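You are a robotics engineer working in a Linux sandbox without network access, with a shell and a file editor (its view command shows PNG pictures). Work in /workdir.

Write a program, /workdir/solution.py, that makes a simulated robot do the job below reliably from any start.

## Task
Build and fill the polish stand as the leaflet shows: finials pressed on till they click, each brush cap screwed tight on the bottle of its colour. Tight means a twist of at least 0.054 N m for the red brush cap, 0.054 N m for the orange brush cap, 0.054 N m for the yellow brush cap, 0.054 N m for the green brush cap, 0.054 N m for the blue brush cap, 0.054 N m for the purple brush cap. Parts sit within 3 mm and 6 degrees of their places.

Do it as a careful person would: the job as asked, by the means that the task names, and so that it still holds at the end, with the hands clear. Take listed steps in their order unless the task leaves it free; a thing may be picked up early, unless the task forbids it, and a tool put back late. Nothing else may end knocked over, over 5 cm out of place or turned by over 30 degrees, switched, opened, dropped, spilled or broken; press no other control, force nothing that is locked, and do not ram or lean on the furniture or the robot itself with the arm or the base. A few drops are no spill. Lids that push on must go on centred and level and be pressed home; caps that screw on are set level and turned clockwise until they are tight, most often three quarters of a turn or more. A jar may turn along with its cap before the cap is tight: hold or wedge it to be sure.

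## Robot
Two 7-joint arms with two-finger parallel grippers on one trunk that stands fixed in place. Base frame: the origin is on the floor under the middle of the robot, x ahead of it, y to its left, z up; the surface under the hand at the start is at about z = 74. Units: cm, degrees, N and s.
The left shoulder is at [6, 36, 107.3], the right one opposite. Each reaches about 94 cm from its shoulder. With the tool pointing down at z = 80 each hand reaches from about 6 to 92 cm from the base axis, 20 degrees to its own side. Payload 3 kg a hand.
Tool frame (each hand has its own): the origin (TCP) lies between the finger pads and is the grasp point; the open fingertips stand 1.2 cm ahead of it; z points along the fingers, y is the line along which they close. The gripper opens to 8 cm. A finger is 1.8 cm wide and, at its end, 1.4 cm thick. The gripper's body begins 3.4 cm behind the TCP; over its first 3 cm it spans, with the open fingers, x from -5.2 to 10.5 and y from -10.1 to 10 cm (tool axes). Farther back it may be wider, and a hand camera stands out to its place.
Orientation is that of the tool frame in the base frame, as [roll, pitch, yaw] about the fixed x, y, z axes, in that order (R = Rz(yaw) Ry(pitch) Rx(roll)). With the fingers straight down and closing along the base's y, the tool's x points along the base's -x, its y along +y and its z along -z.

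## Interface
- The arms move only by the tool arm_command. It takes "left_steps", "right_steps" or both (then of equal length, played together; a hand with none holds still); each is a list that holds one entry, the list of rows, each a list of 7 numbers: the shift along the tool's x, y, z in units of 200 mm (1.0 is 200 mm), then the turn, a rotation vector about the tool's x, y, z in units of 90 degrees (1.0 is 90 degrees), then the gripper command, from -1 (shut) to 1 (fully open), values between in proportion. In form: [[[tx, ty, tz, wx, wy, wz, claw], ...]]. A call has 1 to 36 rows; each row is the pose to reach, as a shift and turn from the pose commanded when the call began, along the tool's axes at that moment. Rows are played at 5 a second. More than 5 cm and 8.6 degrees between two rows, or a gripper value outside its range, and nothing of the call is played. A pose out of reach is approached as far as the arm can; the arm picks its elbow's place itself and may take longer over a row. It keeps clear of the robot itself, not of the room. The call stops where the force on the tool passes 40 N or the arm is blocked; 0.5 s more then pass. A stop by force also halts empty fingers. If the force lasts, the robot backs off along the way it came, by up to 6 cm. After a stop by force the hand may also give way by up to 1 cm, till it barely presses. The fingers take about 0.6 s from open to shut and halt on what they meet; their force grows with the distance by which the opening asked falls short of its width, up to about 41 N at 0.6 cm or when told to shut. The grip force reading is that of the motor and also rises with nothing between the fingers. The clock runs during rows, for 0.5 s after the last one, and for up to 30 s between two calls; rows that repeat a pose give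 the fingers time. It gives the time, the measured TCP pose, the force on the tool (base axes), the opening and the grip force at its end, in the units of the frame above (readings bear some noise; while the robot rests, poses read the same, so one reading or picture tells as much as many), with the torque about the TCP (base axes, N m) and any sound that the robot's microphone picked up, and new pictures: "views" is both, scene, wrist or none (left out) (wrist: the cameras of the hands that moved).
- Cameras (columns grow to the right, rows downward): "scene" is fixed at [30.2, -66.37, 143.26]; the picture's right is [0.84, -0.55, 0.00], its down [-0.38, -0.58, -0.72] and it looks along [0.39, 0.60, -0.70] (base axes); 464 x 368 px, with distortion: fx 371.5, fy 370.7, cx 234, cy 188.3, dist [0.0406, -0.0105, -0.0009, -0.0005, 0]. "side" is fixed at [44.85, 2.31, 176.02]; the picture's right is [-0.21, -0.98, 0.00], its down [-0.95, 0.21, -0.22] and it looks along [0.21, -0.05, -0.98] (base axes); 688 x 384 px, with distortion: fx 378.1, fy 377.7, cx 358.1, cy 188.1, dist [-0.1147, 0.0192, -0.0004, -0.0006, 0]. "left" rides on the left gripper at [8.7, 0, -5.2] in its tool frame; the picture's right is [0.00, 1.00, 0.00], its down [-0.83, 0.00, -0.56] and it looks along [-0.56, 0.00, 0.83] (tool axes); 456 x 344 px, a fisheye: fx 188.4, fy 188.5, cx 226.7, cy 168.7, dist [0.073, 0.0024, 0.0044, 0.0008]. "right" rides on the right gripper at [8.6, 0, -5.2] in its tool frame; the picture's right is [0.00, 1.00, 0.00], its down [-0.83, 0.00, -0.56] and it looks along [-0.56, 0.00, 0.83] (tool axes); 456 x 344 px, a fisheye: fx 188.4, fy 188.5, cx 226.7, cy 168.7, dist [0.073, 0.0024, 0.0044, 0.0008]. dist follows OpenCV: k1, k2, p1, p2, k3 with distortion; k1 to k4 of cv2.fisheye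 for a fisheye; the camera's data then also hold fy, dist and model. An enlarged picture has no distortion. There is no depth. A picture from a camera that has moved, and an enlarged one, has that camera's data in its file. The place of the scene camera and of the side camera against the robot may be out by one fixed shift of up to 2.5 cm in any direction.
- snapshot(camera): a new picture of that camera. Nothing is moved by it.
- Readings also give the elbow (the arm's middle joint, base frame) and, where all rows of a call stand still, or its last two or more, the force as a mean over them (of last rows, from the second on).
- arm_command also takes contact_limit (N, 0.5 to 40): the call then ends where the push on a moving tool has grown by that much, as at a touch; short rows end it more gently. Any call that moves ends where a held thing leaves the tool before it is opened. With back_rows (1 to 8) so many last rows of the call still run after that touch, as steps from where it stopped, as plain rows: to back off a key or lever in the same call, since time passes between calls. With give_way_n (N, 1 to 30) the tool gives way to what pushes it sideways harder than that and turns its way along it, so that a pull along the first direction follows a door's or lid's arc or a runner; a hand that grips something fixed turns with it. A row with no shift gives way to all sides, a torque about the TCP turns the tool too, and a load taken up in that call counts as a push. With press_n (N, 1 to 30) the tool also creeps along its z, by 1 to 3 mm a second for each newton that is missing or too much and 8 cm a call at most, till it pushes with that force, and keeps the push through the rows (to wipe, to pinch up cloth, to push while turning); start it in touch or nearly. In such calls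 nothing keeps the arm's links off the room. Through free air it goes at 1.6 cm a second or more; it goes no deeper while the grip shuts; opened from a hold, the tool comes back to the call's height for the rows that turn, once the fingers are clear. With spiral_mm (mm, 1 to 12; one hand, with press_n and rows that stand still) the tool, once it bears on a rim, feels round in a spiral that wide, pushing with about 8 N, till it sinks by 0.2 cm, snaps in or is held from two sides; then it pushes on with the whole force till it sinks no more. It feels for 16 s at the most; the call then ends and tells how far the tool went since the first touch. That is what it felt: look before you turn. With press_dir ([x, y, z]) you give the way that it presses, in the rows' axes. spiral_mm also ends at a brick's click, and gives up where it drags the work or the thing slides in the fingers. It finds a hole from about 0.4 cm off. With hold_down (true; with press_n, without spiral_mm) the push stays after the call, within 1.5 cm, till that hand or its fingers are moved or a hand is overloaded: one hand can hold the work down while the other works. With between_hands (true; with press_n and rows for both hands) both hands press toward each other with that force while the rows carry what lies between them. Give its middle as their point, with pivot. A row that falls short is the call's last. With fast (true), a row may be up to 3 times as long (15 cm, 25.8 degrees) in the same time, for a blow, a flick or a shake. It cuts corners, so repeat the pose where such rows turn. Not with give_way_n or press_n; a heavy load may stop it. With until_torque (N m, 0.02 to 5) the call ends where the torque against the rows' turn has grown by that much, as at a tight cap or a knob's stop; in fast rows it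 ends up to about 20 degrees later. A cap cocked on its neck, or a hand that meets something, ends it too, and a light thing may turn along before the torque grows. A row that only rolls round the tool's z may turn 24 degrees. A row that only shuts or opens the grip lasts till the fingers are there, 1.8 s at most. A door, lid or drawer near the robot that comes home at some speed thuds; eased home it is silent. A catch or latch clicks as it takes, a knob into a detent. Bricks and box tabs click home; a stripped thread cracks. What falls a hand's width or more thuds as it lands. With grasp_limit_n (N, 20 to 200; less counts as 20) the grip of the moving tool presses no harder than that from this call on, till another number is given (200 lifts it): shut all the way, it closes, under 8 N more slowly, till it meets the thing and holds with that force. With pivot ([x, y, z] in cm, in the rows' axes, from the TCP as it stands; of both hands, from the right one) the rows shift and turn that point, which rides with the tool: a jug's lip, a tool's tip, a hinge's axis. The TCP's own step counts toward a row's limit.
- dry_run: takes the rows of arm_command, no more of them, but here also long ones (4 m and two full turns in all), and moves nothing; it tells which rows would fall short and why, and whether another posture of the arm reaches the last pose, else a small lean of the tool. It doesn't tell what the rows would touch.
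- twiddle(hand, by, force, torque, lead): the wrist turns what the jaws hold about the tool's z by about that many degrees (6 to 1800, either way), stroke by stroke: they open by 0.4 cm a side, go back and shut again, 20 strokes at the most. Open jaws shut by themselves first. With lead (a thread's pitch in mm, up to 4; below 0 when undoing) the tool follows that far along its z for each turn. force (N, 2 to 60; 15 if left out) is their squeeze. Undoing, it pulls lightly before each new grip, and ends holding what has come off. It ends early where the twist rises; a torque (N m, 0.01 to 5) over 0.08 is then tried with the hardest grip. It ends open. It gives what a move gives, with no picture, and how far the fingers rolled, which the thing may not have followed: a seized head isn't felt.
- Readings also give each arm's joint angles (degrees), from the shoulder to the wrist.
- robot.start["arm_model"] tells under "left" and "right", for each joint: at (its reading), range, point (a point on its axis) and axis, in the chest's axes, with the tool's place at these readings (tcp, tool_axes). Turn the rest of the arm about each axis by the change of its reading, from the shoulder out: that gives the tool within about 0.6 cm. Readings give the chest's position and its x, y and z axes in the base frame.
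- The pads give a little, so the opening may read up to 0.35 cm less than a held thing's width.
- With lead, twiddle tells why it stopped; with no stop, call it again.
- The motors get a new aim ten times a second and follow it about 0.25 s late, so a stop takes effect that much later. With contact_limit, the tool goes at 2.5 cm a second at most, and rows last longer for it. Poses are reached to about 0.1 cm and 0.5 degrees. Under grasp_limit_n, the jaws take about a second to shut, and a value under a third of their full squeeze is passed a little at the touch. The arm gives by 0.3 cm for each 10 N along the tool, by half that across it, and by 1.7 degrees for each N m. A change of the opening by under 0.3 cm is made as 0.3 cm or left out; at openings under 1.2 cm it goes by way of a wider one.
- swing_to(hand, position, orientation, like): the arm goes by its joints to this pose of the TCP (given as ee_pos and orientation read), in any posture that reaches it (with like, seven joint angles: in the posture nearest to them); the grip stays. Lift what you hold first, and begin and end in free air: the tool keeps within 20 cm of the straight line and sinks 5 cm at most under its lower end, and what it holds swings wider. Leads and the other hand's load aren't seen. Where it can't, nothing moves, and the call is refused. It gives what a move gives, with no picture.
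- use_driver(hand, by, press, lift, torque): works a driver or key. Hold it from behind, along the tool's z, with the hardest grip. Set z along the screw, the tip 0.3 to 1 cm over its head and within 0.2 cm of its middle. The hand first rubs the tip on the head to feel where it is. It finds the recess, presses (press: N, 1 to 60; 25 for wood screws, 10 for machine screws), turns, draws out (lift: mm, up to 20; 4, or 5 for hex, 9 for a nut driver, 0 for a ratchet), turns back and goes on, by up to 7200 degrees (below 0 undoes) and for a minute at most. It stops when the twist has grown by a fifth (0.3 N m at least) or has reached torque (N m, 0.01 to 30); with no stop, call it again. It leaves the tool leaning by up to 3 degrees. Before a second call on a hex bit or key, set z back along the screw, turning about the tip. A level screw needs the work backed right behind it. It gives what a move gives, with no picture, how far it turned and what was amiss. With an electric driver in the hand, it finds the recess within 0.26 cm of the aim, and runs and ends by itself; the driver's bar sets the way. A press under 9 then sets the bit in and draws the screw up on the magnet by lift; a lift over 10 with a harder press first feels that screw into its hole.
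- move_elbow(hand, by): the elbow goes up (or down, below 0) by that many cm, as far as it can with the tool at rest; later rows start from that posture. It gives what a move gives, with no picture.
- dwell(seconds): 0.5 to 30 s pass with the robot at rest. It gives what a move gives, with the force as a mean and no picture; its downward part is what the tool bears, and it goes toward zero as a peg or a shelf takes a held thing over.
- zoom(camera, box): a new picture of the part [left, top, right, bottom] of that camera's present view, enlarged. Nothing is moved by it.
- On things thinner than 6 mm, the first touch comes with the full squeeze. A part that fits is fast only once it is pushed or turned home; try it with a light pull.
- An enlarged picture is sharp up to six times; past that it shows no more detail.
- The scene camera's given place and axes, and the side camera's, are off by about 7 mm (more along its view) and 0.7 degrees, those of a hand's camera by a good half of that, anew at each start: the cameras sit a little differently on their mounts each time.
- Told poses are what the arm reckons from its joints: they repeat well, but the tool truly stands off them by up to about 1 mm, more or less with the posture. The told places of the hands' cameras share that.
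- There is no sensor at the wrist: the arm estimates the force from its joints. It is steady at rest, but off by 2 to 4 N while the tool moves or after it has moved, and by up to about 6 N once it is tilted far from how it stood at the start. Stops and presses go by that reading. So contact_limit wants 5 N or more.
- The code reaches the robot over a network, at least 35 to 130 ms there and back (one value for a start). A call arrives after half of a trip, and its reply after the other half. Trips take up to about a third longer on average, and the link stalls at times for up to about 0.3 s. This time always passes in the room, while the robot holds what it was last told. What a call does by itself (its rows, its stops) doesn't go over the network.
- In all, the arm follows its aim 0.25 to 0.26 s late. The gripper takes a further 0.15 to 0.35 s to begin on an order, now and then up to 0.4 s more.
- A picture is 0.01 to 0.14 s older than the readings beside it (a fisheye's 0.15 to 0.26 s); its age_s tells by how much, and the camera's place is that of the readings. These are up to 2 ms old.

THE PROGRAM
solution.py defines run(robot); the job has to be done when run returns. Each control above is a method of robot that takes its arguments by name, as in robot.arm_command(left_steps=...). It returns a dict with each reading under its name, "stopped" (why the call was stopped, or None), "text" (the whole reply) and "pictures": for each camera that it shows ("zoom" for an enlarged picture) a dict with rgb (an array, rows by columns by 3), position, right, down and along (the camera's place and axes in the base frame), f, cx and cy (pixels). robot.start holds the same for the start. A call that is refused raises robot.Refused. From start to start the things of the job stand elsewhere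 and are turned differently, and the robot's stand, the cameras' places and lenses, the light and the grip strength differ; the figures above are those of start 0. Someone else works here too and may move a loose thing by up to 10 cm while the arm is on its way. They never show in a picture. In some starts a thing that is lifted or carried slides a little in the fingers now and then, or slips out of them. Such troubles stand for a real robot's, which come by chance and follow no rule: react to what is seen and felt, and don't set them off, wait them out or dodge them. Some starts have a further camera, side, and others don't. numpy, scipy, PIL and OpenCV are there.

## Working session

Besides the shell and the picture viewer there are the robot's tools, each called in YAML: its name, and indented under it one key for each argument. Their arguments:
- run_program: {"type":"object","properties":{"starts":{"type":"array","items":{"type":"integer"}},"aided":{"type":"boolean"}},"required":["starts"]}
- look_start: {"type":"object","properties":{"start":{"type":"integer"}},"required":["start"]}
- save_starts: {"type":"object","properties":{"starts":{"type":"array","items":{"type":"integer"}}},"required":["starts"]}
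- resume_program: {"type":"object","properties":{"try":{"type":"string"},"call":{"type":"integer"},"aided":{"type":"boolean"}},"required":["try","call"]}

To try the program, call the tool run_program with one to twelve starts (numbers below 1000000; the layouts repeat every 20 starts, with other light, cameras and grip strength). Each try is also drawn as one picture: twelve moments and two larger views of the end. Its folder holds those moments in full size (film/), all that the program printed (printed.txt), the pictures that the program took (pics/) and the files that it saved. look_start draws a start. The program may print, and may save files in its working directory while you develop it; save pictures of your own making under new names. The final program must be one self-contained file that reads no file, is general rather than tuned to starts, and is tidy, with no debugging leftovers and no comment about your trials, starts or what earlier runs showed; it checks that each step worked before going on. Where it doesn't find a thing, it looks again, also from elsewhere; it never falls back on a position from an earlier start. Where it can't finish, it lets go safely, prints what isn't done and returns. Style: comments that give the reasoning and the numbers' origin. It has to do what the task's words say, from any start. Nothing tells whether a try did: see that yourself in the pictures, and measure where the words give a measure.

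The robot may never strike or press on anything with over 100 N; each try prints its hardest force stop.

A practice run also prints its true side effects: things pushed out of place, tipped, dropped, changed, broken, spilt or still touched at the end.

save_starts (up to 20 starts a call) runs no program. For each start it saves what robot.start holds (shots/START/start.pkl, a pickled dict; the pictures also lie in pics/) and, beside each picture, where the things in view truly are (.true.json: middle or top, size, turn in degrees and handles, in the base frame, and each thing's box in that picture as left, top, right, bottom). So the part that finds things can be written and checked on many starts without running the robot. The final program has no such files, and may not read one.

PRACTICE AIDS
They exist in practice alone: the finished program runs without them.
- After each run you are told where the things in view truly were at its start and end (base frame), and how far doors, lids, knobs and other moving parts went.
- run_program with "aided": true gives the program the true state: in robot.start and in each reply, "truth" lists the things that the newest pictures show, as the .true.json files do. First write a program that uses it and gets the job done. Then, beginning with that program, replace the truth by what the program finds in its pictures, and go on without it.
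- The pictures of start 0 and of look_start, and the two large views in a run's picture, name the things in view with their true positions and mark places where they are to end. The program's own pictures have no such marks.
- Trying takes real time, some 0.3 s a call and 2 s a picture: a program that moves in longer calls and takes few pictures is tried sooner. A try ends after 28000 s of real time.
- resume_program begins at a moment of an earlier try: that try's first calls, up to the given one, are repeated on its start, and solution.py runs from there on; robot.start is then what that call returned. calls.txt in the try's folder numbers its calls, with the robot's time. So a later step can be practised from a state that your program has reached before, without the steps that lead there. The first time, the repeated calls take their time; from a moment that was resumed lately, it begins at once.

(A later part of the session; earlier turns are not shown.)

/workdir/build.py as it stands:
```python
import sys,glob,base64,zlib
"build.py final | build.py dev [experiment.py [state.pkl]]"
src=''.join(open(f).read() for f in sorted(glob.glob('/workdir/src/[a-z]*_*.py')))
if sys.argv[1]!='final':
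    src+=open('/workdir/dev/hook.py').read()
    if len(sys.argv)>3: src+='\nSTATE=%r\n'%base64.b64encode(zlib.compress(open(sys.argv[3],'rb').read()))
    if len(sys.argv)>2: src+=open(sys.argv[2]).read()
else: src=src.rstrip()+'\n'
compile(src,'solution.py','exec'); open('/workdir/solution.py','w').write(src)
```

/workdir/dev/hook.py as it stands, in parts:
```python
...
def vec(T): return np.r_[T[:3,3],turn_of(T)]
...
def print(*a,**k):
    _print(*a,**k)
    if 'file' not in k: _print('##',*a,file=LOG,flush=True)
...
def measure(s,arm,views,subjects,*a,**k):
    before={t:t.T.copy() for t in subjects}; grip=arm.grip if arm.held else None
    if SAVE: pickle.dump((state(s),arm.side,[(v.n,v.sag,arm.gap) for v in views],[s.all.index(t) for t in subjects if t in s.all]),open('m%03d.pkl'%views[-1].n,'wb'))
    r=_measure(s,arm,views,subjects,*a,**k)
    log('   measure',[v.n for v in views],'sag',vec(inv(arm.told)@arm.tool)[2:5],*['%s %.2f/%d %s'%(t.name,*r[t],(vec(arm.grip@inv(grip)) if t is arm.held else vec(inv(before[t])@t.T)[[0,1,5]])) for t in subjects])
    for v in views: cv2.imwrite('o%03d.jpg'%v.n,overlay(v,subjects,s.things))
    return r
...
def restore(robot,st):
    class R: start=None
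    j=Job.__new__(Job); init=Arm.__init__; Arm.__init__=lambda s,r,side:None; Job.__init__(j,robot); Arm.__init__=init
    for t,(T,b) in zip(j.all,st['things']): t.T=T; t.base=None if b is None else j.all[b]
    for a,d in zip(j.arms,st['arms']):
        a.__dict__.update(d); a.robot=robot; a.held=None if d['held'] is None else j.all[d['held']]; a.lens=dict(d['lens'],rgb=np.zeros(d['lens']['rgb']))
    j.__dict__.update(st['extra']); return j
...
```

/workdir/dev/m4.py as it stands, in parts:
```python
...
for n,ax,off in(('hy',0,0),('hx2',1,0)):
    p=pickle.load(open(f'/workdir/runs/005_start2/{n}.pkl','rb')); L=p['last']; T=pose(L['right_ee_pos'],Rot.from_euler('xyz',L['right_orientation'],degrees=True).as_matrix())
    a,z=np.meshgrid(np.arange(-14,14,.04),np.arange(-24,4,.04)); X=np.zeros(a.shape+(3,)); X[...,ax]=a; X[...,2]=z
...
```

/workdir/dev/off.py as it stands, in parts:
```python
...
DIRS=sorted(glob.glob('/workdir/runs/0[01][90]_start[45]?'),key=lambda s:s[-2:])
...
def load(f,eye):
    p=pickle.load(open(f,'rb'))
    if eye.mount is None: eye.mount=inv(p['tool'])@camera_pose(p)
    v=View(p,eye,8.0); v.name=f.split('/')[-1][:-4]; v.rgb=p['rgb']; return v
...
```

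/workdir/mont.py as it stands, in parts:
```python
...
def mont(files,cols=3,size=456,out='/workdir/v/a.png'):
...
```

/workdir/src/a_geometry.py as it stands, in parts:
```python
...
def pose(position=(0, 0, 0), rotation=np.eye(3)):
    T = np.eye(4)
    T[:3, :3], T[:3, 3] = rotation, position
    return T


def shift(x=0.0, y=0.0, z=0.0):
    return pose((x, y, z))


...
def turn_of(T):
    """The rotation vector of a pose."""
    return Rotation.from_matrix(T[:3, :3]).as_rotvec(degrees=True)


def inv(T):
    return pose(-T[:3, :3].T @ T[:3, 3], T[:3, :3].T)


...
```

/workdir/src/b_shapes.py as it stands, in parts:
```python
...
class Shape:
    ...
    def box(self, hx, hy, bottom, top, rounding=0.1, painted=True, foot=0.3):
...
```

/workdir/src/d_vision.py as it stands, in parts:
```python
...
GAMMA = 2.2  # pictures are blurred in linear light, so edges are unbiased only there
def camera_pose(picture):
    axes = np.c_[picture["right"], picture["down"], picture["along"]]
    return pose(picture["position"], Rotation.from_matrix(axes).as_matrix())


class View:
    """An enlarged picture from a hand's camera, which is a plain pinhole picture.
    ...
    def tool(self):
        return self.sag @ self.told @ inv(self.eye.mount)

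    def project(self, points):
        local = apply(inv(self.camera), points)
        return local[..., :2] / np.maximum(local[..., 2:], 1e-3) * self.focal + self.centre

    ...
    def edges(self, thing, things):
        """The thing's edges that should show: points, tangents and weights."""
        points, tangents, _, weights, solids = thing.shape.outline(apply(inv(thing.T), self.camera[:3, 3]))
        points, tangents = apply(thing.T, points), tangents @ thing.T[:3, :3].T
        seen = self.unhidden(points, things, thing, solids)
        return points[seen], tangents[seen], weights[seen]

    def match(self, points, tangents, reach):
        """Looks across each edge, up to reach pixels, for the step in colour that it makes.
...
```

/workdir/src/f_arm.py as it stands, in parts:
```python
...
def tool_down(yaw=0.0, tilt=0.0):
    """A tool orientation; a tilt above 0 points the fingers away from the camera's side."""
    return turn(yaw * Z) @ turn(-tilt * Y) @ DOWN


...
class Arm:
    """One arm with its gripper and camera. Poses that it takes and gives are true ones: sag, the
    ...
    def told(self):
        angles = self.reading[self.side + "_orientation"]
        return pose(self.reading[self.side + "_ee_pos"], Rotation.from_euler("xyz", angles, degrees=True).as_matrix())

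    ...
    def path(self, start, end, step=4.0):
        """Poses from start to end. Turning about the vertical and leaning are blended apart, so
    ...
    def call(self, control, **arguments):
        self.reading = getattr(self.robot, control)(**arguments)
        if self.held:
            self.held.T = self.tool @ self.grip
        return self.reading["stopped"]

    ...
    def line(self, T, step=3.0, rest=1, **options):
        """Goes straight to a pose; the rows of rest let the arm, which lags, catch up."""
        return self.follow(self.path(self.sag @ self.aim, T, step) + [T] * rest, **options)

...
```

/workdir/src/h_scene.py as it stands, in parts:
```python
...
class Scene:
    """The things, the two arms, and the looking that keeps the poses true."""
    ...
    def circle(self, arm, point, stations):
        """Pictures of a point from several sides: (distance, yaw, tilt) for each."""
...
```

View /workdir/start0/pics/000_scene.png

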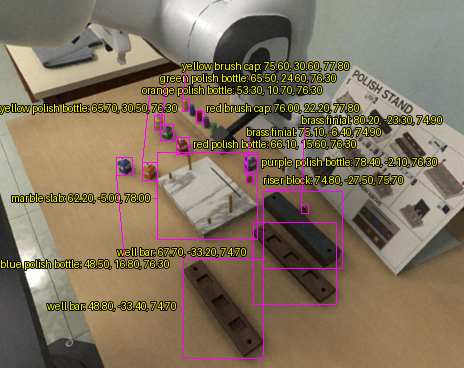

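```bash
cd /workdir && ls runs/011_start41 | head -80; cat runs/011_start41/log.txt | cut -c1-260 | tail -50; cat mont.py tr.py
```

```text
calls.txt
film
film.png
log.txt
m012.pkl
m013.pkl
m015.pkl
o012.jpg
o013.jpg
o014.jpg
o015.jpg
p001.pkl
p002.pkl
p003.pkl
p004.pkl
p005.pkl
p006.pkl
p007.pkl
p008.pkl
p009.pkl
p010.pkl
p011.pkl
p012.pkl
p013.pkl
p014.pkl
p015.pkl
pics
printed.txt
solution.py
st_survey.pkl
6 10 r  6  [55.34, -16.85, 96.03] [-180.0, 0.1, -180.0] F [-2.6, -1.7, 0.4] g 8.0 0.0 
8 12 r  9  [48.59, -26.79, 97.87] [179.7, 15.2, -145.2] F [0.2, -0.2, 0.3] g 8.0 0.0 
10 16 r  12  [62.94, -22.68, 96.41] [179.9, -5.0, -89.9] F [-2.8, -0.2, 1.4] g 8.0 0.0 
12 20 r  20  [63.05, -18.65, 97.19] [-180.0, -21.8, 128.1] F [-2.8, -1.9, 1.2] g 8.0 0.1 
13 22 r  6  [63.1, -17.84, 97.29] [-179.9, -25.3, 100.0] F [-1.2, -0.2, -0.1] g 8.0 0.1 
15 26 r  16  [45.97, -52.06, 106.01] [180.0, 0.2, 179.9] F [-1.7, -0.1, 0.7] g 8.0 0.0 
16 28 l  9  [57.7, 28.0, 106.99] [180.0, -0.1, -180.0] F [1.1, 1.1, -1.2] g 8.0 0.1 
18 31 l  10  [57.72, -1.15, 106.92] [179.9, 0.0, -180.0] F [1.3, 1.4, -0.1] g 8.0 0.0 
20 45 l  13  [56.76, 7.82, 96.27] [-179.9, -24.9, -120.1] F [-0.4, 0.0, -0.4] g 8.0 0.1 
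22 49 l  17  [39.7, 13.0, 96.77] [-179.9, 15.0, 160.2] F [1.5, 0.1, 0.4] g 8.0 0.0 
24 52 l  15  [57.27, 12.9, 95.96] [-179.9, -5.2, 79.8] F [1.8, 1.0, 0.7] g 8.0 0.1 
   slab (array([ 62.93, -17.12,  74.  ]), -93.3)
   leaflet (array([ 87.04, -38.42,  74.3 ]), -88.2)
   sign (array([83.34,  3.08, 74.4 ]), -107.7)
   holder (array([83.4 ,  3.06, 74.  ]), -108.2)
   riser (array([ 74.65, -43.28,  74.  ]), -82.7)
   well bar (array([ 47.73, -39.88,  74.  ]), -84.8)
   well bar (array([ 59.19, -44.22,  74.  ]), -77.2)
   red bottle (array([63.93, 10.62, 74.  ]), 75.6)
   orange bottle (array([51.15, -2.01, 74.  ]), 79.6)
   yellow bottle (array([54.63, 15.78, 74.  ]), 64.2)
   green bottle (array([47.62, 17.08, 74.  ]), 27.7)
   blue bottle (array([57.17, -1.15, 74.  ]), 68.9)
   purple bottle (array([62.81,  1.44, 74.  ]), 68.0)
   red cap (array([73.29, 15.28, 77.4 ]), 0.0)
   orange cap (array([73.36,  2.68, 77.4 ]), 0.0)
   yellow cap (array([73.17, 23.71, 77.4 ]), -0.0)
   green cap (array([73.35,  6.87, 77.4 ]), -0.0)
   blue cap (array([73.24, 19.49, 77.4 ]), 0.0)
   purple cap (array([73.32, 11.08, 77.4 ]), -0.0)
   rack (array([73.3 , 13.17, 74.  ]), 90.4)
   finial (array([ 79.83, -21.5 ,  74.  ]), 0.0)
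   finial (array([ 82.22, -13.71,  74.  ]), 0.0)
== saved survey call 25
## [array([-0.12,  0.04,  0.37, -0.01, -0.23,  0.19]), array([ 0.12, -0.02,  0.62,  0.38,  0.44, -0.07])]
## riser right [  0.86  -0.     2.58 177.27  -0.    31.26] 0.5 0.0s
26 60 l  16  [45.99, 52.0, 106.01] [-180.0, -0.1, -179.9] F [2.3, 0.8, -1.3] g 8.0 0.2 
27 62 r  2  [45.96, -52.0, 106.0] [180.0, 0.2, 179.9] F [-0.4, -1.5, 0.3] g 5.8 0.1 
28 66 r  17  [74.74, -44.06, 82.59] [180.0, -19.8, -82.9] F [-1.6, -1.5, 0.6] g 5.8 0.0 
   measure [12] sag [ 0.04  0.   -0.  ] riser 0.76/100 [ 0.06 -0.06  0.05]
30 69 r  14 {'contact_limit': 8} [74.68, -44.24, 76.62] [180.0, -19.8, -82.9] F [-1.3, -0.3, 2.4] g 5.8 0.1 
   measure [12, 13] sag [-0.01 -0.    0.  ] riser 0.75/162 [0.   0.01 0.04]
32 70 r  2  [74.66, -44.22, 76.61] [179.8, -19.8, -82.5] F [-2.0, -1.7, 2.5] g 4.6 40.8 
33 72 r  6  [74.68, -44.16, 80.6] [179.8, -19.8, -82.5] F [-0.5, -1.4, -0.1] g 4.6 40.6 
34 73 r  2  [74.63, -44.15, 86.08] [179.7, -19.8, -82.5] F [-1.6, -1.1, -1.7] g 4.6 41.1 
35 75 r  8  [64.03, -18.01, 86.13] [180.0, -19.6, -93.2] F [-0.3, -1.4, -2.2] g 4.6 41.0 
   measure [14, 15] sag [0.04 0.   0.01] riser 0.79/109 [ 0.1   0.03  0.03 -0.09  0.43  0.18] slab 0.99/122 [-0.16 -0.02  0.12]
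38 77 r  4  [64.11, -17.79, 85.12] [-179.9, -19.7, -93.2] F [-1.2, 0.0, -1.4] g 4.6 41.3 
39 78 r  20 {'contact_limit': 8} [64.11, -17.81, 84.6] [180.0, -19.6, -93.2] F [-1.6, -0.6, 0.4] g 4.6 40.7 stopped in row 5 (right hand): the force on the tool changed by as much as was asked; the commanded pose now lies on the row's line, as far along as the
## riser left [ 0.03  0.    5.74 -0.02 -0.23 -0.25] stopped in row 5 (right hand): the force on the tool changed by as much as was asked; the commanded pose now lies on the row's line, as far along as the tool got
import sys,cv2,numpy as np
def mont(files,cols=3,size=456,out='/workdir/v/a.png'):
    ims=[]
    for f in files:
        im=cv2.imread(f) if isinstance(f,str) else f
        s=size/max(im.shape[:2]); im=cv2.resize(im,None,fx=s,fy=s,interpolation=cv2.INTER_AREA if s<1 else cv2.INTER_CUBIC)
        ims.append(im)
    H=max(i.shape[0] for i in ims); W=max(i.shape[1] for i in ims)
    ims=[cv2.copyMakeBorder(i,0,H-i.shape[0],0,W-i.shape[1],0) for i in ims]
    while len(ims)%cols: ims.append(np.zeros_like(ims[0]))
    cv2.imwrite(out,np.vstack([np.hstack(ims[i:i+cols]) for i in range(0,len(ims),cols)]))
if __name__=='__main__':
    mont(sys.argv[3:],int(sys.argv[1]),int(sys.argv[2]))
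import json,glob,pickle
def truth(i):
    T=[]
    for f in sorted(glob.glob(f'shots/{i}/pics/*.true.json')):
        for t in json.load(open(f))['things']:
            t=dict(t); t.pop('box',None)
            if t not in T: T.append(t)
    return T
if __name__=='__main__':
    from collections import defaultdict
    D=defaultdict(list)
    for i in range(20):
        for t in truth(i): D[t['name']].append((i,t))
    for n,L in D.items():
        print(n,len(L),set(tuple(t['size']) for i,t in L),set(tuple(t['foot_top_z']) for i,t in L))
        print('   ',' '.join(f"{i}:({t['centre'][0]:.0f},{t['centre'][1]:.0f},{t['yaw']:.0f})" for i,t in L))
    for i in range(20):
        s=pickle.load(open(f'shots/{i}/start.pkl','rb'))
        print(i,s['left_ee_pos'],s['right_ee_pos'],s['chest position'],{c:(p['rgb'].shape[:2],round(p['f'])) for c,p in s['pictures'].items()},s['pictures']['scene']['position'])
```

```bash
cd /workdir && cat runs/011_start2/log.txt | cut -c1-330 | tail -22; cat runs/011_start2/printed.txt | tail -30
```

```text
   blue cap (array([73.97, 17.72, 77.4 ]), -0.0)
   purple cap (array([74.3,  9.3, 77.4]), -0.0)
   rack (array([74.22, 11.4 , 74.  ]), 92.2)
   finial (array([ 79.13, -17.13,  74.  ]), 0.0)
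   finial (array([ 79.27, -22.02,  74.  ]), -0.0)
== saved survey call 25
## [array([-0.28,  0.1 ,  0.33,  0.22,  0.07,  0.09]), array([-0.42,  0.54, -0.33, -0.19,  0.3 , -0.06])]
## riser right [  0.86  -0.     2.58 177.27  -0.    31.26] 0.5 0.0s
26 61 l  16  [45.99, 51.99, 106.03] [-179.8, 0.0, 179.9] F [0.1, -0.7, 0.3] g 8.0 0.0 
27 63 r  2  [45.96, -51.99, 105.99] [179.8, 0.1, 179.7] F [-1.0, 0.8, 0.4] g 5.8 0.1 
28 66 r  16  [78.45, -49.33, 82.58] [179.8, -19.8, -89.7] F [-0.2, 0.2, 0.1] g 5.8 0.0 
   measure [12] sag [ 0.02 -0.    0.  ] riser 0.98/99 [-0.09 -0.04 -0.12]
30 70 r  14 {'contact_limit': 8} [78.39, -49.18, 76.61] [179.9, -19.8, -89.7] F [-0.2, 0.5, 1.1] g 5.8 0.0 
   measure [12, 13] sag [-0.01 -0.    0.  ] riser 0.98/162 [0.01 0.01 0.06]
32 71 r  2  [78.4, -49.18, 76.62] [179.7, -19.8, -89.7] F [-0.1, 0.4, 1.2] g 4.58 23.2 
33 73 r  5  [78.42, -49.18, 80.6] [179.8, -19.8, -89.7] F [-0.7, -0.2, -0.7] g 4.58 23.0 
34 74 r  2  [78.39, -49.23, 86.18] [179.8, -19.8, -89.7] F [-1.6, 0.3, -1.9] g 4.58 22.6 
35 76 r  8  [69.01, -20.94, 86.17] [-179.9, -20.1, -92.8] F [-0.8, -0.9, -2.5] g 4.58 22.6 
   measure [14, 15] sag [-0.01 -0.    0.01] riser 0.91/106 [0.18 0.02 0.07 0.18 0.27 0.15] slab 0.98/115 [-0.06  0.04  0.  ]
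38 78 r  4  [69.09, -20.7, 85.04] [-179.9, -19.5, -92.7] F [-1.6, 0.1, -1.5] g 4.58 22.9 
39 82 r  20 {'contact_limit': 8} [69.07, -20.68, 81.1] [-179.9, -19.6, -92.7] F [-0.4, -0.4, -1.4] g 4.58 23.2 stopped in row 18 (right hand): the force on the tool changed by as much as was asked; the commanded pose now lies on the row's line, as far along as the tool got
## riser left [ 0.07 -0.02  2.27  0.31 -0.08 -0.17] stopped in row 18 (right hand): the force on the tool changed by as much as was asked; the commanded pose now lies on the row's line, as far along as the tool got
[array([-0.28,  0.1 ,  0.33,  0.22,  0.07,  0.09]), array([-0.42,  0.54, -0.33, -0.19,  0.3 , -0.06])]
riser right [  0.86  -0.     2.58 177.27  -0.    31.26] 0.5 0.0s
riser left [ 0.07 -0.02  2.27  0.31 -0.08 -0.17] stopped in row 18 (right hand): the force on the tool changed by as much as was asked; the commanded pose now lies on the row's line, as far along as the tool got
```

```bash
cd /workdir && python3 mont.py 4 450 runs/011_start2/o012.jpg runs/011_start2/o013.jpg runs/011_start2/o014.jpg runs/011_start2/o015.jpg runs/011_start41/o012.jpg runs/011_start41/o013.jpg runs/011_start41/o014.jpg runs/011_start41/o015.jpg; grep -n "stopped in row" runs/011_start2/log.txt | head -1 | cut -c150-900
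```

```text
 force on the tool changed by as much as was asked; the commanded pose now lies on the row's line, as far along as the tool got
```

View /workdir/v/a.png

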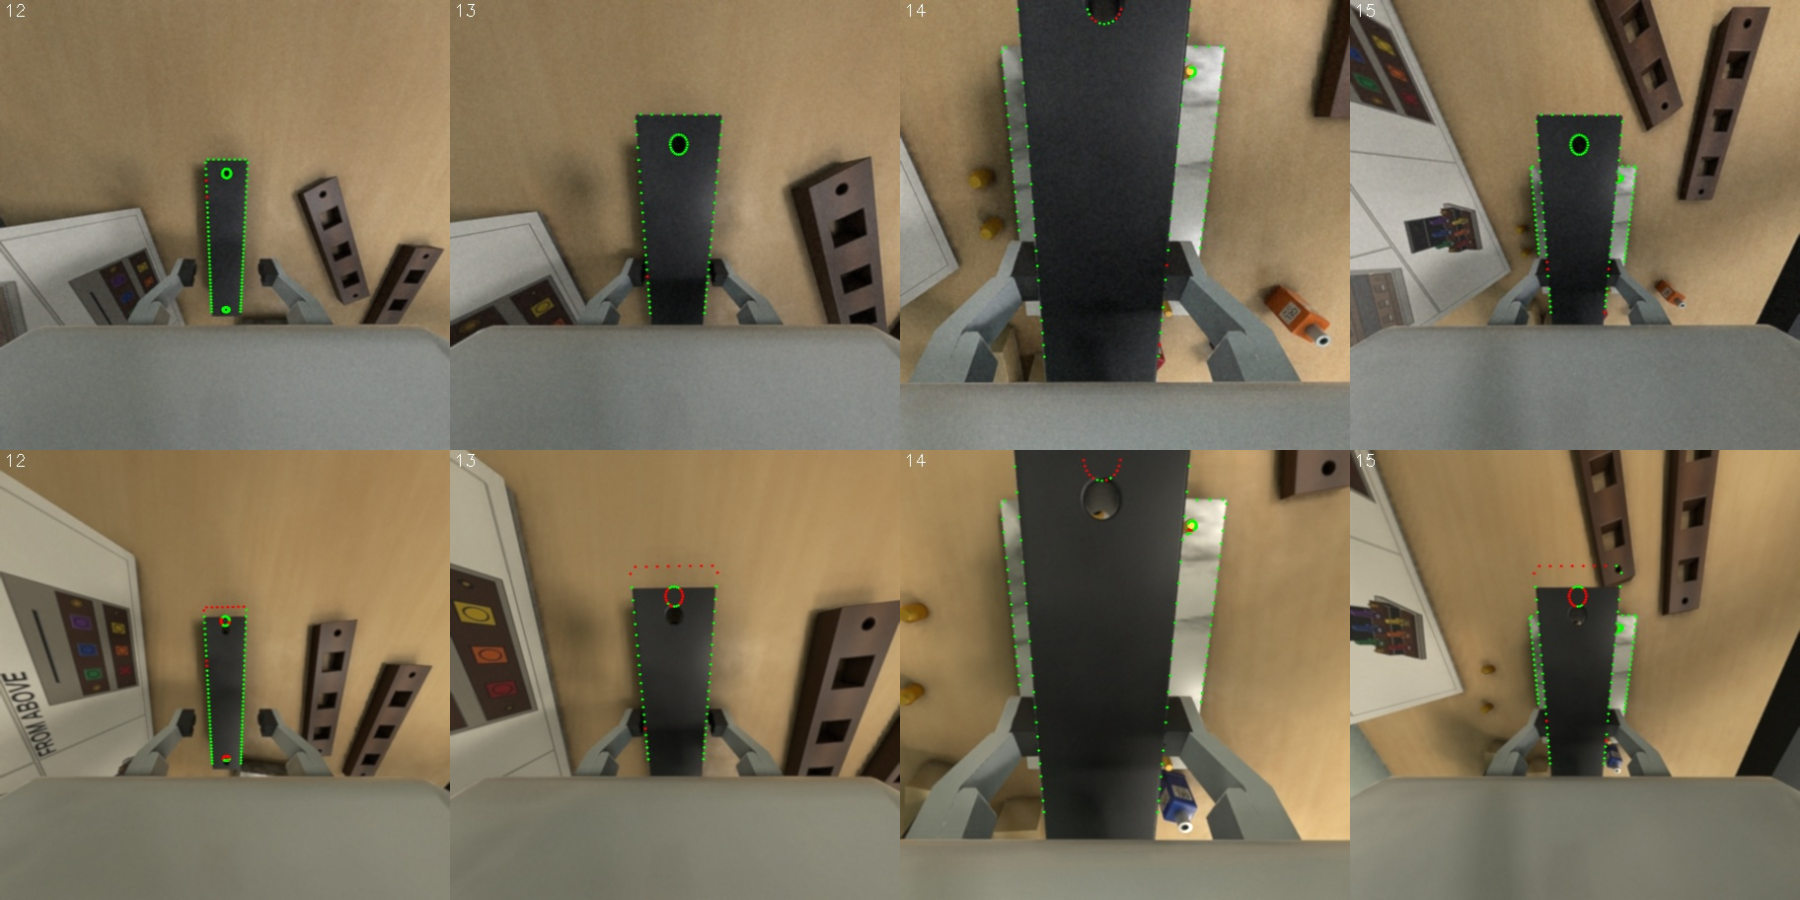

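```bash
cd /workdir && cat > dev/u1.py <<'E'
import pickle,numpy as np,cv2
for n in (13,15):
    p=pickle.load(open(f'runs/011_start2/p{n:03d}.pkl','rb'))
    print({k:(v if k!='rgb' else v.shape) for k,v in p.items()})
    g=p['rgb'].astype(float).mean(2)
    col=g[:,250:256].mean(1); d=np.abs(np.diff(col)); 
    print([(i,round(d[i])) for i in range(100,200) if d[i]>5])
E
python3 dev/u1.py; cat runs/011_start2/calls.txt | tail -8 | cut -c1-200
```

```text
{'position': array([ 78.37, -55.46,  84.35]), 'right': array([-1.    , -0.0034,  0.0021]), 'down': array([-0.0027,  0.9681,  0.2504]), 'along': array([-0.0029,  0.2503, -0.9681]), 'f': 106.3, 'cx': 227.8, 'cy': 227.8, 'age_s': 0.188, 'rgb': (456, 456, 3)}
[(114, 6), (115, 65)]
{'position': array([ 68.65, -27.17,  93.94]), 'right': array([-0.9989,  0.0477, -0.0011]), 'down': array([0.0459, 0.9681, 0.2463]), 'along': array([ 0.0128,  0.246 , -0.9692]), 'f': 106.3, 'cx': 227.8, 'cy': 227.8, 'age_s': 0.19, 'rgb': (456, 456, 3)}
[(114, 12), (115, 58), (116, 36), (117, 13)]
32 71.4 s arm_command
33 72.9 s arm_command
34 74.1 s arm_command
35 76.3 s arm_command
36 76.3 s zoom
37 76.4 s zoom
38 77.8 s arm_command
39 82.0 s arm_command
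```

```bash
cd /workdir && cat > dev/rp.py <<'E'
"replay helpers: loads all src and the hook, rebuilds a measure's inputs"
import sys,glob,pickle,os,time
sys.path.insert(0,'/workdir'); os.chdir('/tmp')
for f in sorted(glob.glob('/workdir/src/[a-z]*_*.py'))+['/workdir/dev/hook.py']: exec(compile(open(f).read(),f,'exec'))
SAVE=False; Scene.measure=_measure; print=_print
os.chdir('/workdir')
from mont import mont
def view_of(d,n,arm,sag=np.eye(4),gap=8.0):
    v=View(pickle.load(open(f'{d}/p{n:03d}.pkl','rb')),arm,gap); v.sag=sag; v.n=n; return v
def replay(d,n):
    st,side,vs,subj=pickle.load(open(f'{d}/m{n:03d}.pkl','rb'))
    j=restore(None,st); arm=getattr(j,side)
    return j,arm,[view_of(d,k,arm,sag,gap) for k,sag,gap in vs],[j.all[i] for i in subj]
def big(v,subjects,things,z=2,box=None):
    g=v.image**(1/GAMMA); im=np.ascontiguousarray(np.clip(g[:,:,::-1]*(150/np.percentile(g,75)),0,255).astype(np.uint8))
    im=cv2.resize(im,None,fx=z,fy=z,interpolation=cv2.INTER_CUBIC)
    for t in subjects:
        P,tg,w=v.edges(t,things)
        if not len(P): continue
        ac,off,d=v.match(P,tg,3)
        for a,c,o,dd in zip(v.project(P),ac,off,d):
            q=lambda p:tuple(np.round(((p+.5)*z-.5)*16).astype(int))
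            cv2.circle(im,q(a),16,(0,255,0) if dd>0 else (0,0,255),-1,cv2.LINE_AA,4)
            if dd>0: cv2.line(im,q(a),q(a+c*o),(255,0,255),1,cv2.LINE_AA,4)
    if box: im=im[box[1]*z:box[3]*z,box[0]*z:box[2]*z]
    return im
E
cat > dev/u2.py <<'E'
exec(open('/workdir/dev/rp.py').read())
d='runs/011_start2'
j,arm,V,S=replay(d,13); j.measure(arm,V,S); ims=[big(V[1],S,j.things,5,(170,100,290,190)),big(V[0],S,j.things,5,(170,140,290,230))]
j,arm,V,S=replay(d,15); g=arm.grip.copy(); arm.held.T=arm.tool@g
ims.append(big(V[1],S,j.things,5,(170,100,290,190)))
j.measure(arm,V,S); print(vec(arm.grip@inv(g)))
ims.append(big(V[1],S,j.things,5,(170,100,290,190)));ims.append(big(V[0],S,j.things,3,(110,0,340,130)))
mont(ims,3,600)
E
OMP_NUM_THREADS=1 python3 dev/u2.py
```

```text
[0.18 0.02 0.07 0.18 0.27 0.15]
```

View /workdir/v/a.png

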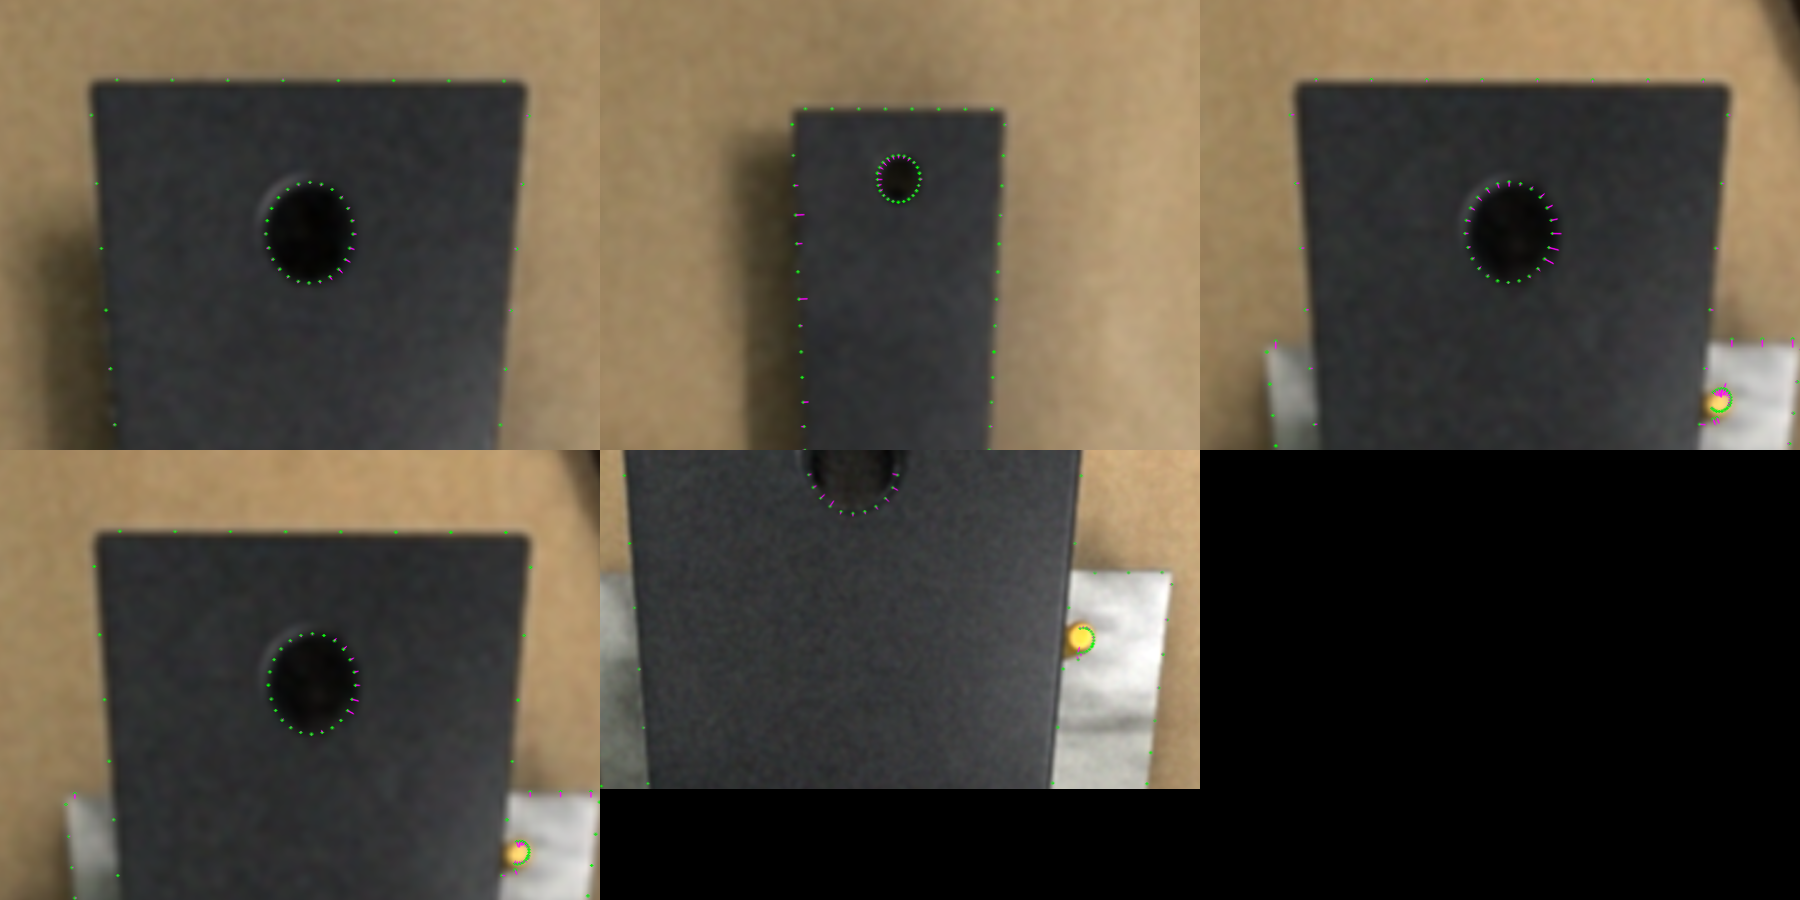

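```bash
cd /workdir && cat > dev/u2.py <<'E'
exec(open('/workdir/dev/rp.py').read())
d='runs/011_start2'
for n in (12,13,15):
    j,arm,V,S=replay(d,n)
    print(n,vec(arm.mount),[vec(inv(arm.tool)@v.tool) for v in V], arm.reading['right_ee_pos'],arm.reading['right_orientation'])
    p=pickle.load(open(f'{d}/p{n:03d}.pkl','rb')); print(vec(inv(arm.told)@camera_pose(p)))
E
OMP_NUM_THREADS=1 python3 dev/u2.py; grep -n "" runs/011_start2/log.txt | sed -n 1,8p | cut -c1-200
```

```text
12 [  8.72   0.05  -5.13 -26.85 -26.83  87.12] [array([-0.15,  0.07, -0.03,  0.06,  0.  , -0.01])] [78.45, -49.33, 82.58] [179.8, -19.8, -89.7]
[  8.57   0.12  -5.16 -26.8  -26.87  87.09]
13 [  8.72   0.05  -5.13 -26.85 -26.83  87.12] [array([ 2.02,  0.02, -5.6 , -0.04,  0.  , -0.01]), array([-0.19,  0.02, -0.03, -0.03, -0.04,  0.01])] [78.39, -49.18, 76.61] [179.9, -19.8, -89.7]
[  8.53   0.06  -5.16 -26.89 -26.85  87.13]
15 [  8.72   0.05  -5.13 -26.85 -26.83  87.12] [array([-0.14,  0.02, -0.  ,  0.01, -0.07, -0.07]), array([-0.2 ,  0.01, -0.04,  0.01, -0.1 , -0.09])] [69.01, -20.94, 86.17] [-179.9, -20.1, -92.8]
[  8.53   0.05  -5.15 -26.93 -26.89  87.01]
1:1 3 l  13  [46.0, 52.04, 106.0] [180.0, 0.0, 180.0] F [0.0, 0.2, -1.0] g 8.0 0.0 
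2:2 5 r  8  [57.6, -50.05, 106.99] [-180.0, 0.0, -179.9] F [0.1, 1.0, 0.0] g 8.0 0.1 
3:4 8 r  9  [57.65, -24.01, 106.99] [-180.0, 0.0, -179.9] F [-0.4, 1.0, 0.6] g 8.0 0.1 
4:6 10 r  6  [61.09, -20.01, 95.98] [-180.0, 0.0, -179.9] F [0.3, -0.7, 0.2] g 8.0 0.0 
5:8 13 r  9  [54.36, -30.05, 97.74] [-179.7, 15.2, -144.9] F [-0.6, -0.1, 1.8] g 8.0 0.1 
6:10 16 r  12  [68.74, -25.94, 96.43] [-179.9, -5.2, -90.0] F [-1.7, 0.5, 0.5] g 8.0 0.0 
7:12 20 r  20  [68.85, -21.81, 97.21] [-179.8, -21.5, 127.9] F [-0.3, 0.1, 1.7] g 8.0 0.1 
8:13 22 r  6  [68.85, -21.03, 97.32] [179.8, -25.1, 100.1] F [0.2, -1.2, 1.7] g 8.0 0.0 
```

```bash
cd /workdir && cat > dev/u3.py <<'E'
exec(open('/workdir/dev/off.py').read())
for d in DIRS[:3]:
    for f in sorted(glob.glob(d+'/*.pkl')):
        p=pickle.load(open(f,'rb'))
        if isinstance(p,dict) and 'tool' in p: print(f[-28:],vec(inv(p['tool'])@camera_pose(p)),p['tool'][:3,3])
for i in range(8):
    s=pickle.load(open(f'shots/{i}/start.pkl','rb'))
    print(i,*[vec(inv(pose(s[h+'_ee_pos'],Rotation.from_euler('xyz',s[h+'_orientation'],degrees=True).as_matrix()))@camera_pose(s['pictures'][h])) for h in('left','right')])
E
OMP_NUM_THREADS=1 python3 dev/u3.py
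```

```text
ir/runs/009_start40/L_c0.pkl [  8.641   0.04   -5.155 -26.852 -26.771  87.141] [58.12 16.01 90.99]
ir/runs/009_start40/L_c1.pkl [  8.693  -0.022  -5.126 -26.726 -26.795  87.002] [63.79 20.81 93.96]
ir/runs/009_start40/L_c2.pkl [  8.588   0.008  -5.164 -26.883 -26.817  87.073] [63.38 17.19 95.54]
ir/runs/009_start40/L_c3.pkl [  8.704   0.002  -5.148 -26.891 -26.752  87.105] [46.55 21.98 97.15]
ir/runs/009_start40/L_c4.pkl [  8.593   0.042  -5.143 -26.801 -26.759  87.119] [66.09 16.   92.41]
ir/runs/009_start40/L_s0.pkl [  8.631   0.009  -5.115 -26.846 -26.714  87.073] [ 57.69  27.98 106.8 ]
ir/runs/009_start40/L_s1.pkl [  8.651   0.045  -5.145 -26.862 -26.744  87.071] [ 57.66   1.96 106.76]
ir/runs/009_start40/R_c0.pkl [  8.61   -0.09   -5.12  -26.85  -26.792  87.141] [57.46 -5.02 91.75]
ir/runs/009_start40/R_c1.pkl [  8.718  -0.054  -5.154 -26.879 -26.847  87.097] [61.81 -9.42 93.83]
ir/runs/009_start40/R_c2.pkl [  8.514   0.035  -5.166 -26.75  -26.684  87.09 ] [62.34 -6.29 96.33]
ir/runs/009_start40/R_c3.pkl [  8.625  -0.085  -5.127 -26.851 -26.782  87.154] [ 45.82 -11.01  97.88]
ir/runs/009_start40/R_c4.pkl [  8.596  -0.133  -5.139 -26.892 -26.739  87.07 ] [65.43 -5.06 93.12]
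ir/runs/009_start40/R_s0.pkl [  8.58   -0.07   -5.1   -26.854 -26.787  87.13 ] [ 57.67 -50.02 106.78]
ir/runs/009_start40/R_s1.pkl [  8.6    -0.105  -5.14  -26.873 -26.768  87.069] [ 57.68 -24.01 106.79]
ir/runs/009_start41/L_c0.pkl [  8.609  -0.01   -5.115 -26.892 -26.836  87.123] [51.46  7.   91.06]
ir/runs/009_start41/L_c1.pkl [  8.637   0.022  -5.157 -26.841 -26.834  87.124] [57.07 11.82 93.99]
ir/runs/009_start41/L_c2.pkl [  8.625   0.001  -5.147 -26.781 -26.847  87.21 ] [56.65  8.19 95.56]
ir/runs/009_start41/L_c3.pkl [  8.613  -0.029  -5.183 -26.816 -26.812  87.138] [39.79 12.97 97.16]
ir/runs/009_start41/L_c4.pkl [  8.594  -0.016  -5.155 -26.845 -26.8    87.116] [59.4   7.02 92.41]
ir/runs/009_start41/L_s0.pkl [  8.639  -0.031  -5.155 -26.801 -26.868  87.081] [ 57.73  28.   106.76]
ir/runs/009_start41/L_s1.pkl [  8.599  -0.011  -5.125 -26.837 -26.888  87.094] [ 57.68   1.98 106.82]
ir/runs/009_start41/R_c0.pkl [  8.711  -0.01   -5.155 -26.767 -26.839  87.13 ] [ 58.14 -17.06  91.75]
ir/runs/009_start41/R_c1.pkl [  8.644   0.106  -5.146 -26.803 -26.864  87.127] [ 62.57 -21.5   93.84]
ir/runs/009_start41/R_c2.pkl [  8.659  -0.094  -5.131 -26.864 -26.815  87.111] [ 63.01 -18.39  96.36]
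ir/runs/009_start41/R_c3.pkl [  8.702   0.056  -5.147 -26.766 -26.937  87.156] [ 46.5  -23.09  97.89]
ir/runs/009_start41/R_c4.pkl [  8.675   0.01   -5.117 -26.823 -26.821  87.097] [ 66.07 -17.11  93.14]
ir/runs/009_start41/R_s0.pkl [  8.72    0.001  -5.13  -26.873 -26.859  87.135] [ 57.64 -50.01 106.81]
ir/runs/009_start41/R_s1.pkl [  8.711   0.01   -5.145 -26.763 -26.864  87.14 ] [ 57.72 -23.97 106.84]
ir/runs/009_start42/L_c0.pkl [  8.661  -0.006  -5.125 -26.739 -26.747  87.092] [54.13  3.37 91.  ]
ir/runs/009_start42/L_c1.pkl [  8.639  -0.006  -5.131 -26.694 -26.868  87.034] [59.78  8.18 94.03]
ir/runs/009_start42/L_c2.pkl [  8.611   0.012  -5.153 -26.796 -26.685  87.09 ] [59.34  4.63 95.58]
ir/runs/009_start42/L_c3.pkl [  8.682   0.003  -5.146 -26.726 -26.778  87.107] [42.48  9.28 97.15]
ir/runs/009_start42/L_c4.pkl [  8.653  -0.017  -5.108 -26.667 -26.766  87.052] [62.14  3.39 92.41]
ir/runs/009_start42/L_s0.pkl [  8.681  -0.026  -5.135 -26.749 -26.748  87.081] [ 57.68  27.95 106.78]
ir/runs/009_start42/L_s1.pkl [  8.671   0.004  -5.115 -26.756 -26.74   87.111] [ 57.73   1.93 106.81]
ir/runs/009_start42/R_c0.pkl [  8.55    0.03   -5.12  -26.74  -26.741  87.052] [ 63.14 -20.01  91.73]
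ir/runs/009_start42/R_c1.pkl [  8.583  -0.063  -5.132 -26.848 -26.814  87.115] [ 67.5 -24.4  93.8]
ir/runs/009_start42/R_c2.pkl [  8.677   0.069  -5.101 -26.733 -26.887  87.061] [ 68.02 -21.31  96.33]
ir/runs/009_start42/R_c3.pkl [  8.59    0.059  -5.1   -26.72  -26.776  87.164] [ 51.48 -26.05  97.88]
ir/runs/009_start42/R_c4.pkl [  8.521   0.05   -5.19  -26.662 -26.726  87.068] [ 71.02 -20.03  93.1 ]
ir/runs/009_start42/R_s0.pkl [  8.58    0.055  -5.14  -26.699 -26.763  87.143] [ 57.69 -50.07 106.76]
ir/runs/009_start42/R_s1.pkl [  8.57    0.04   -5.12  -26.75  -26.75   87.047] [ 57.68 -23.94 106.78]
0 [  8.66   -0.02   -5.12  -26.828 -26.756  87.036] [  8.711   0.066  -5.135 -26.89  -26.735  87.023]
1 [  8.62   -0.02   -5.14  -26.775 -26.65   87.066] [  8.75   -0.004  -5.13  -26.779 -26.651  87.112]
2 [  8.67   -0.01   -5.14  -26.834 -26.739  87.113] [  8.72    0.045  -5.13  -26.847 -26.832  87.118]
3 [  8.64   -0.045  -5.13  -26.906 -26.83   87.009] [  8.679   0.131  -5.125 -26.891 -26.872  87.045]
4 [  8.62   -0.02   -5.14  -26.729 -26.824  87.054] [  8.73    0.06   -5.15  -26.716 -26.774  87.085]
5 [  8.65   -0.02   -5.1   -26.832 -26.78   87.1  ] [  8.6     0.121  -5.1   -26.784 -26.803  87.163]
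6 [  8.62    0.06   -5.1   -26.839 -26.754  87.108] [  8.611  -0.115  -5.135 -26.813 -26.802  87.139]
7 [  8.6     0.04   -5.15  -26.725 -26.781  87.096] [  8.721  -0.129  -5.125 -26.736 -26.694  87.07 ]
```

```bash
cd /workdir && cat > dev/x2.py <<'E'
def run(robot):
    a=Arm(robot,'right'); M=pose((8.65,0,-5.14),a.mount[:3,:3])
    def show(tag):
        r=robot.zoom(camera='right',box=[200,150,240,190]); c=camera_pose(r['pictures']['zoom'])@inv(M)
        print(tag,'%.1f'%a.reading['time_s'],'told-aim',(a.told[:3,3]-a.aim[:3,3]).round(3),turn_of(a.told@inv(a.aim)).round(2),'cam-told',(c[:3,3]-a.told[:3,3]).round(3),r.get('time_s'))
        return r
    for T,n in ((shift(69,-21,92)@tool_down(90,-20),2),(shift(69,-21,90)@tool_down(90,-20),1),(shift(69.1,-21,90)@tool_down(90,-20),1),(shift(62,-10,92)@tool_down(0,0),2)):
        a.line(T,4.0,rest=n); r=show('move')
        for k in range(5): a.call('dwell',seconds=0.5); show('  dwell')
    print(list(r),r['text'])
E
python3 build.py dev dev/x2.py
```

```text
(no output)
```

run_program:
  starts: [2]

```text
start 2: the program ran to its end; ended at 32 s after 48 calls; force stops 0; side effects: none; picture: runs/012_start2/film.png
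truly, at the start (base frame, cm): marble slab middle [67.9, -20.0, 78.0], turned -93.0 degrees; riser block middle [78.4, -48.5, 75.7], turned -90.0 degrees; well bar middle [47.4, -37.0, 74.7], turned -93.0 degrees; well bar middle [60.5, -47.7, 74.7], turned -60.0 degrees; colour sign middle [81.3, 2.8, 82.6], turned -89.0 degrees; red polish bottle middle [65.1, -3.7, 76.3], turned -123.0 degrees; orange polish bottle middle [50.3, -7.4, 76.3], turned -122.0 degrees; yellow polish bottle middle [67.2, 18.8, 76.3], turned -69.0 degrees; green polish bottle middle [66.0, 9.4, 76.3], turned -126.0 degrees; blue polish bottle middle [49.2, 4.4, 76.3], turned -94.0 degrees; purple polish bottle middle [55.7, -1.2, 76.3], turned -63.0 degrees; brass finial middle [79.1, -17.2, 74.9], turned -115.0 degrees; brass finial middle [79.3, -22.1, 74.9], turned -89.0 degrees; red brush cap middle [74.2, 13.4, 77.8], turned -88.0 degrees; orange brush cap middle [74.6, 0.8, 77.8], turned -88.0 degrees; yellow brush cap middle [73.8, 21.8, 77.8], turned -88.0 degrees
truly, at the end (base frame, cm): marble slab middle [67.9, -20.0, 78.0], turned -93.0 degrees; riser block middle [78.4, -48.5, 75.7], turned -90.0 degrees; well bar middle [47.4, -37.0, 74.7], turned -93.0 degrees; well bar middle [60.5, -47.7, 74.7], turned -60.0 degrees; colour sign middle [81.3, 2.8, 82.6], turned -89.0 degrees; red polish bottle middle [65.1, -3.7, 76.3], turned -123.0 degrees; orange polish bottle middle [50.3, -7.4, 76.3], turned -122.0 degrees; yellow polish bottle middle [67.2, 18.8, 76.3], turned -69.0 degrees; green polish bottle middle [66.0, 9.4, 76.3], turned -126.0 degrees; blue polish bottle middle [49.2, 4.4, 76.3], turned -94.0 degrees; purple polish bottle middle [55.7, -1.2, 76.3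], turned -63.0 degrees; brass finial middle [79.1, -17.2, 74.9], turned -115.0 degrees; brass finial middle [79.3, -22.1, 74.9], turned -89.0 degrees; red brush cap middle [74.2, 13.4, 77.8], turned -88.0 degrees; orange brush cap middle [74.6, 0.8, 77.8], turned -88.0 degrees; yellow brush cap middle [73.8, 21.8, 77.8], turned -88.0 degrees
move 3.8 told-aim [ 0.03 -0.01  0.03] [ 0.1   0.09 -0.13] cam-told [-0.06  0.1   0.  ] None
  dwell 4.9 told-aim [ 0.02 -0.01  0.03] [ 0.1 -0.  -0.2] cam-told [-0.07  0.1   0.  ] None
  dwell 6.0 told-aim [ 0.02 -0.01  0.03] [ 0.1 -0.  -0.2] cam-told [-0.07  0.1   0.  ] None
  dwell 7.1 told-aim [ 0.02 -0.02  0.03] [ 0.1   0.09 -0.23] cam-told [-0.07  0.1   0.  ] None
  dwell 8.2 told-aim [ 0.02 -0.01  0.03] [ 0.1 -0.  -0.2] cam-told [-0.07  0.1   0.  ] None
  dwell 9.3 told-aim [ 0.02 -0.01  0.03] [ 0.1 -0.  -0.2] cam-told [-0.07  0.1   0.  ] None
move 10.4 told-aim [-0.05 -0.07  0.02] [ 0.1 -0.  -0.2] cam-told [-0.07  0.06 -0.01] None
  dwell 11.5 told-aim [-0.05 -0.07  0.02] [ 0.1 -0.  -0.2] cam-told [-0.06  0.06 -0.01] None
  dwell 12.6 told-aim [-0.05 -0.07  0.02] [ 0.1 -0.  -0.2] cam-told [-0.06  0.06 -0.01] None
  dwell 13.7 told-aim [-0.05 -0.07  0.02] [ 0.1   0.09 -0.23] cam-told [-0.06  0.06 -0.01] None
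  dwell 14.8 told-aim [-0.05 -0.07  0.02] [ 0.1   0.09 -0.23] cam-told [-0.06  0.06 -0.01] None
  dwell 15.9 told-aim [-0.05 -0.07  0.02] [ 0.1   0.09 -0.23] cam-told [-0.06  0.06 -0.01] None
move 17.0 told-aim [ 0.02 -0.09  0.03] [ 0.1   0.09 -0.23] cam-told [-0.07  0.09  0.  ] None
  dwell 18.1 told-aim [ 0.02 -0.09  0.03] [ 0.1 -0.  -0.2] cam-told [-0.07  0.09  0.01] None
  dwell 19.2 told-aim [ 0.02 -0.08  0.03] [ 0.1 -0.  -0.2] cam-told [-0.07  0.08  0.01] None
  dwell 20.3 told-aim [ 0.02 -0.09  0.03] [ 0.1   0.09 -0.23] cam-told [-0.08  0.09  0.01] None
  dwell 21.4 told-aim [ 0.02 -0.08  0.03] [ 0.1 -0.  -0.2] cam-told [-0.07  0.08  0.01] None
  dwell 22.5 told-aim [ 0.02 -0.08  0.03] [ 0.1   0.09 -0.23] cam-told [-0.08  0.08  0.01] None
move 26.4 told-aim [ 0.03 -0.07 -0.01] [-0.1 -0.1 -0.2] cam-told [-0.06  0.06 -0.03] None
  dwell 27.5 told-aim [ 0.02 -0.07 -0.02] [-0.1 -0.1 -0.2] cam-told [-0.05  0.07 -0.02] None
  dwell 28.6 told-aim [ 0.02 -0.07 -0.02] [-0.1 -0.1 -0.2] cam-told [-0.05  0.07 -0.02] None
  dwell 29.7 told-aim [ 0.02 -0.07 -0.02] [-0.1 -0.1 -0.2] cam-told [-0.05  0.07 -0.02] None
  dwell 30.8 told-aim [ 0.02 -0.07 -0.02] [-0.1 -0.1 -0.2] cam-told [-0.05  0.07 -0.02] None
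  dwell 31.9 told-aim [ 0.02 -0.07 -0.02] [-0.1 -0.1 -0.2] cam-told [-0.05  0.06 -0.02] None
['stopped', 'text', '9.03 times; it has an f, cx and cy of its own', 'pictures'] 9.03 times; it has an f, cx and cy of its own
```

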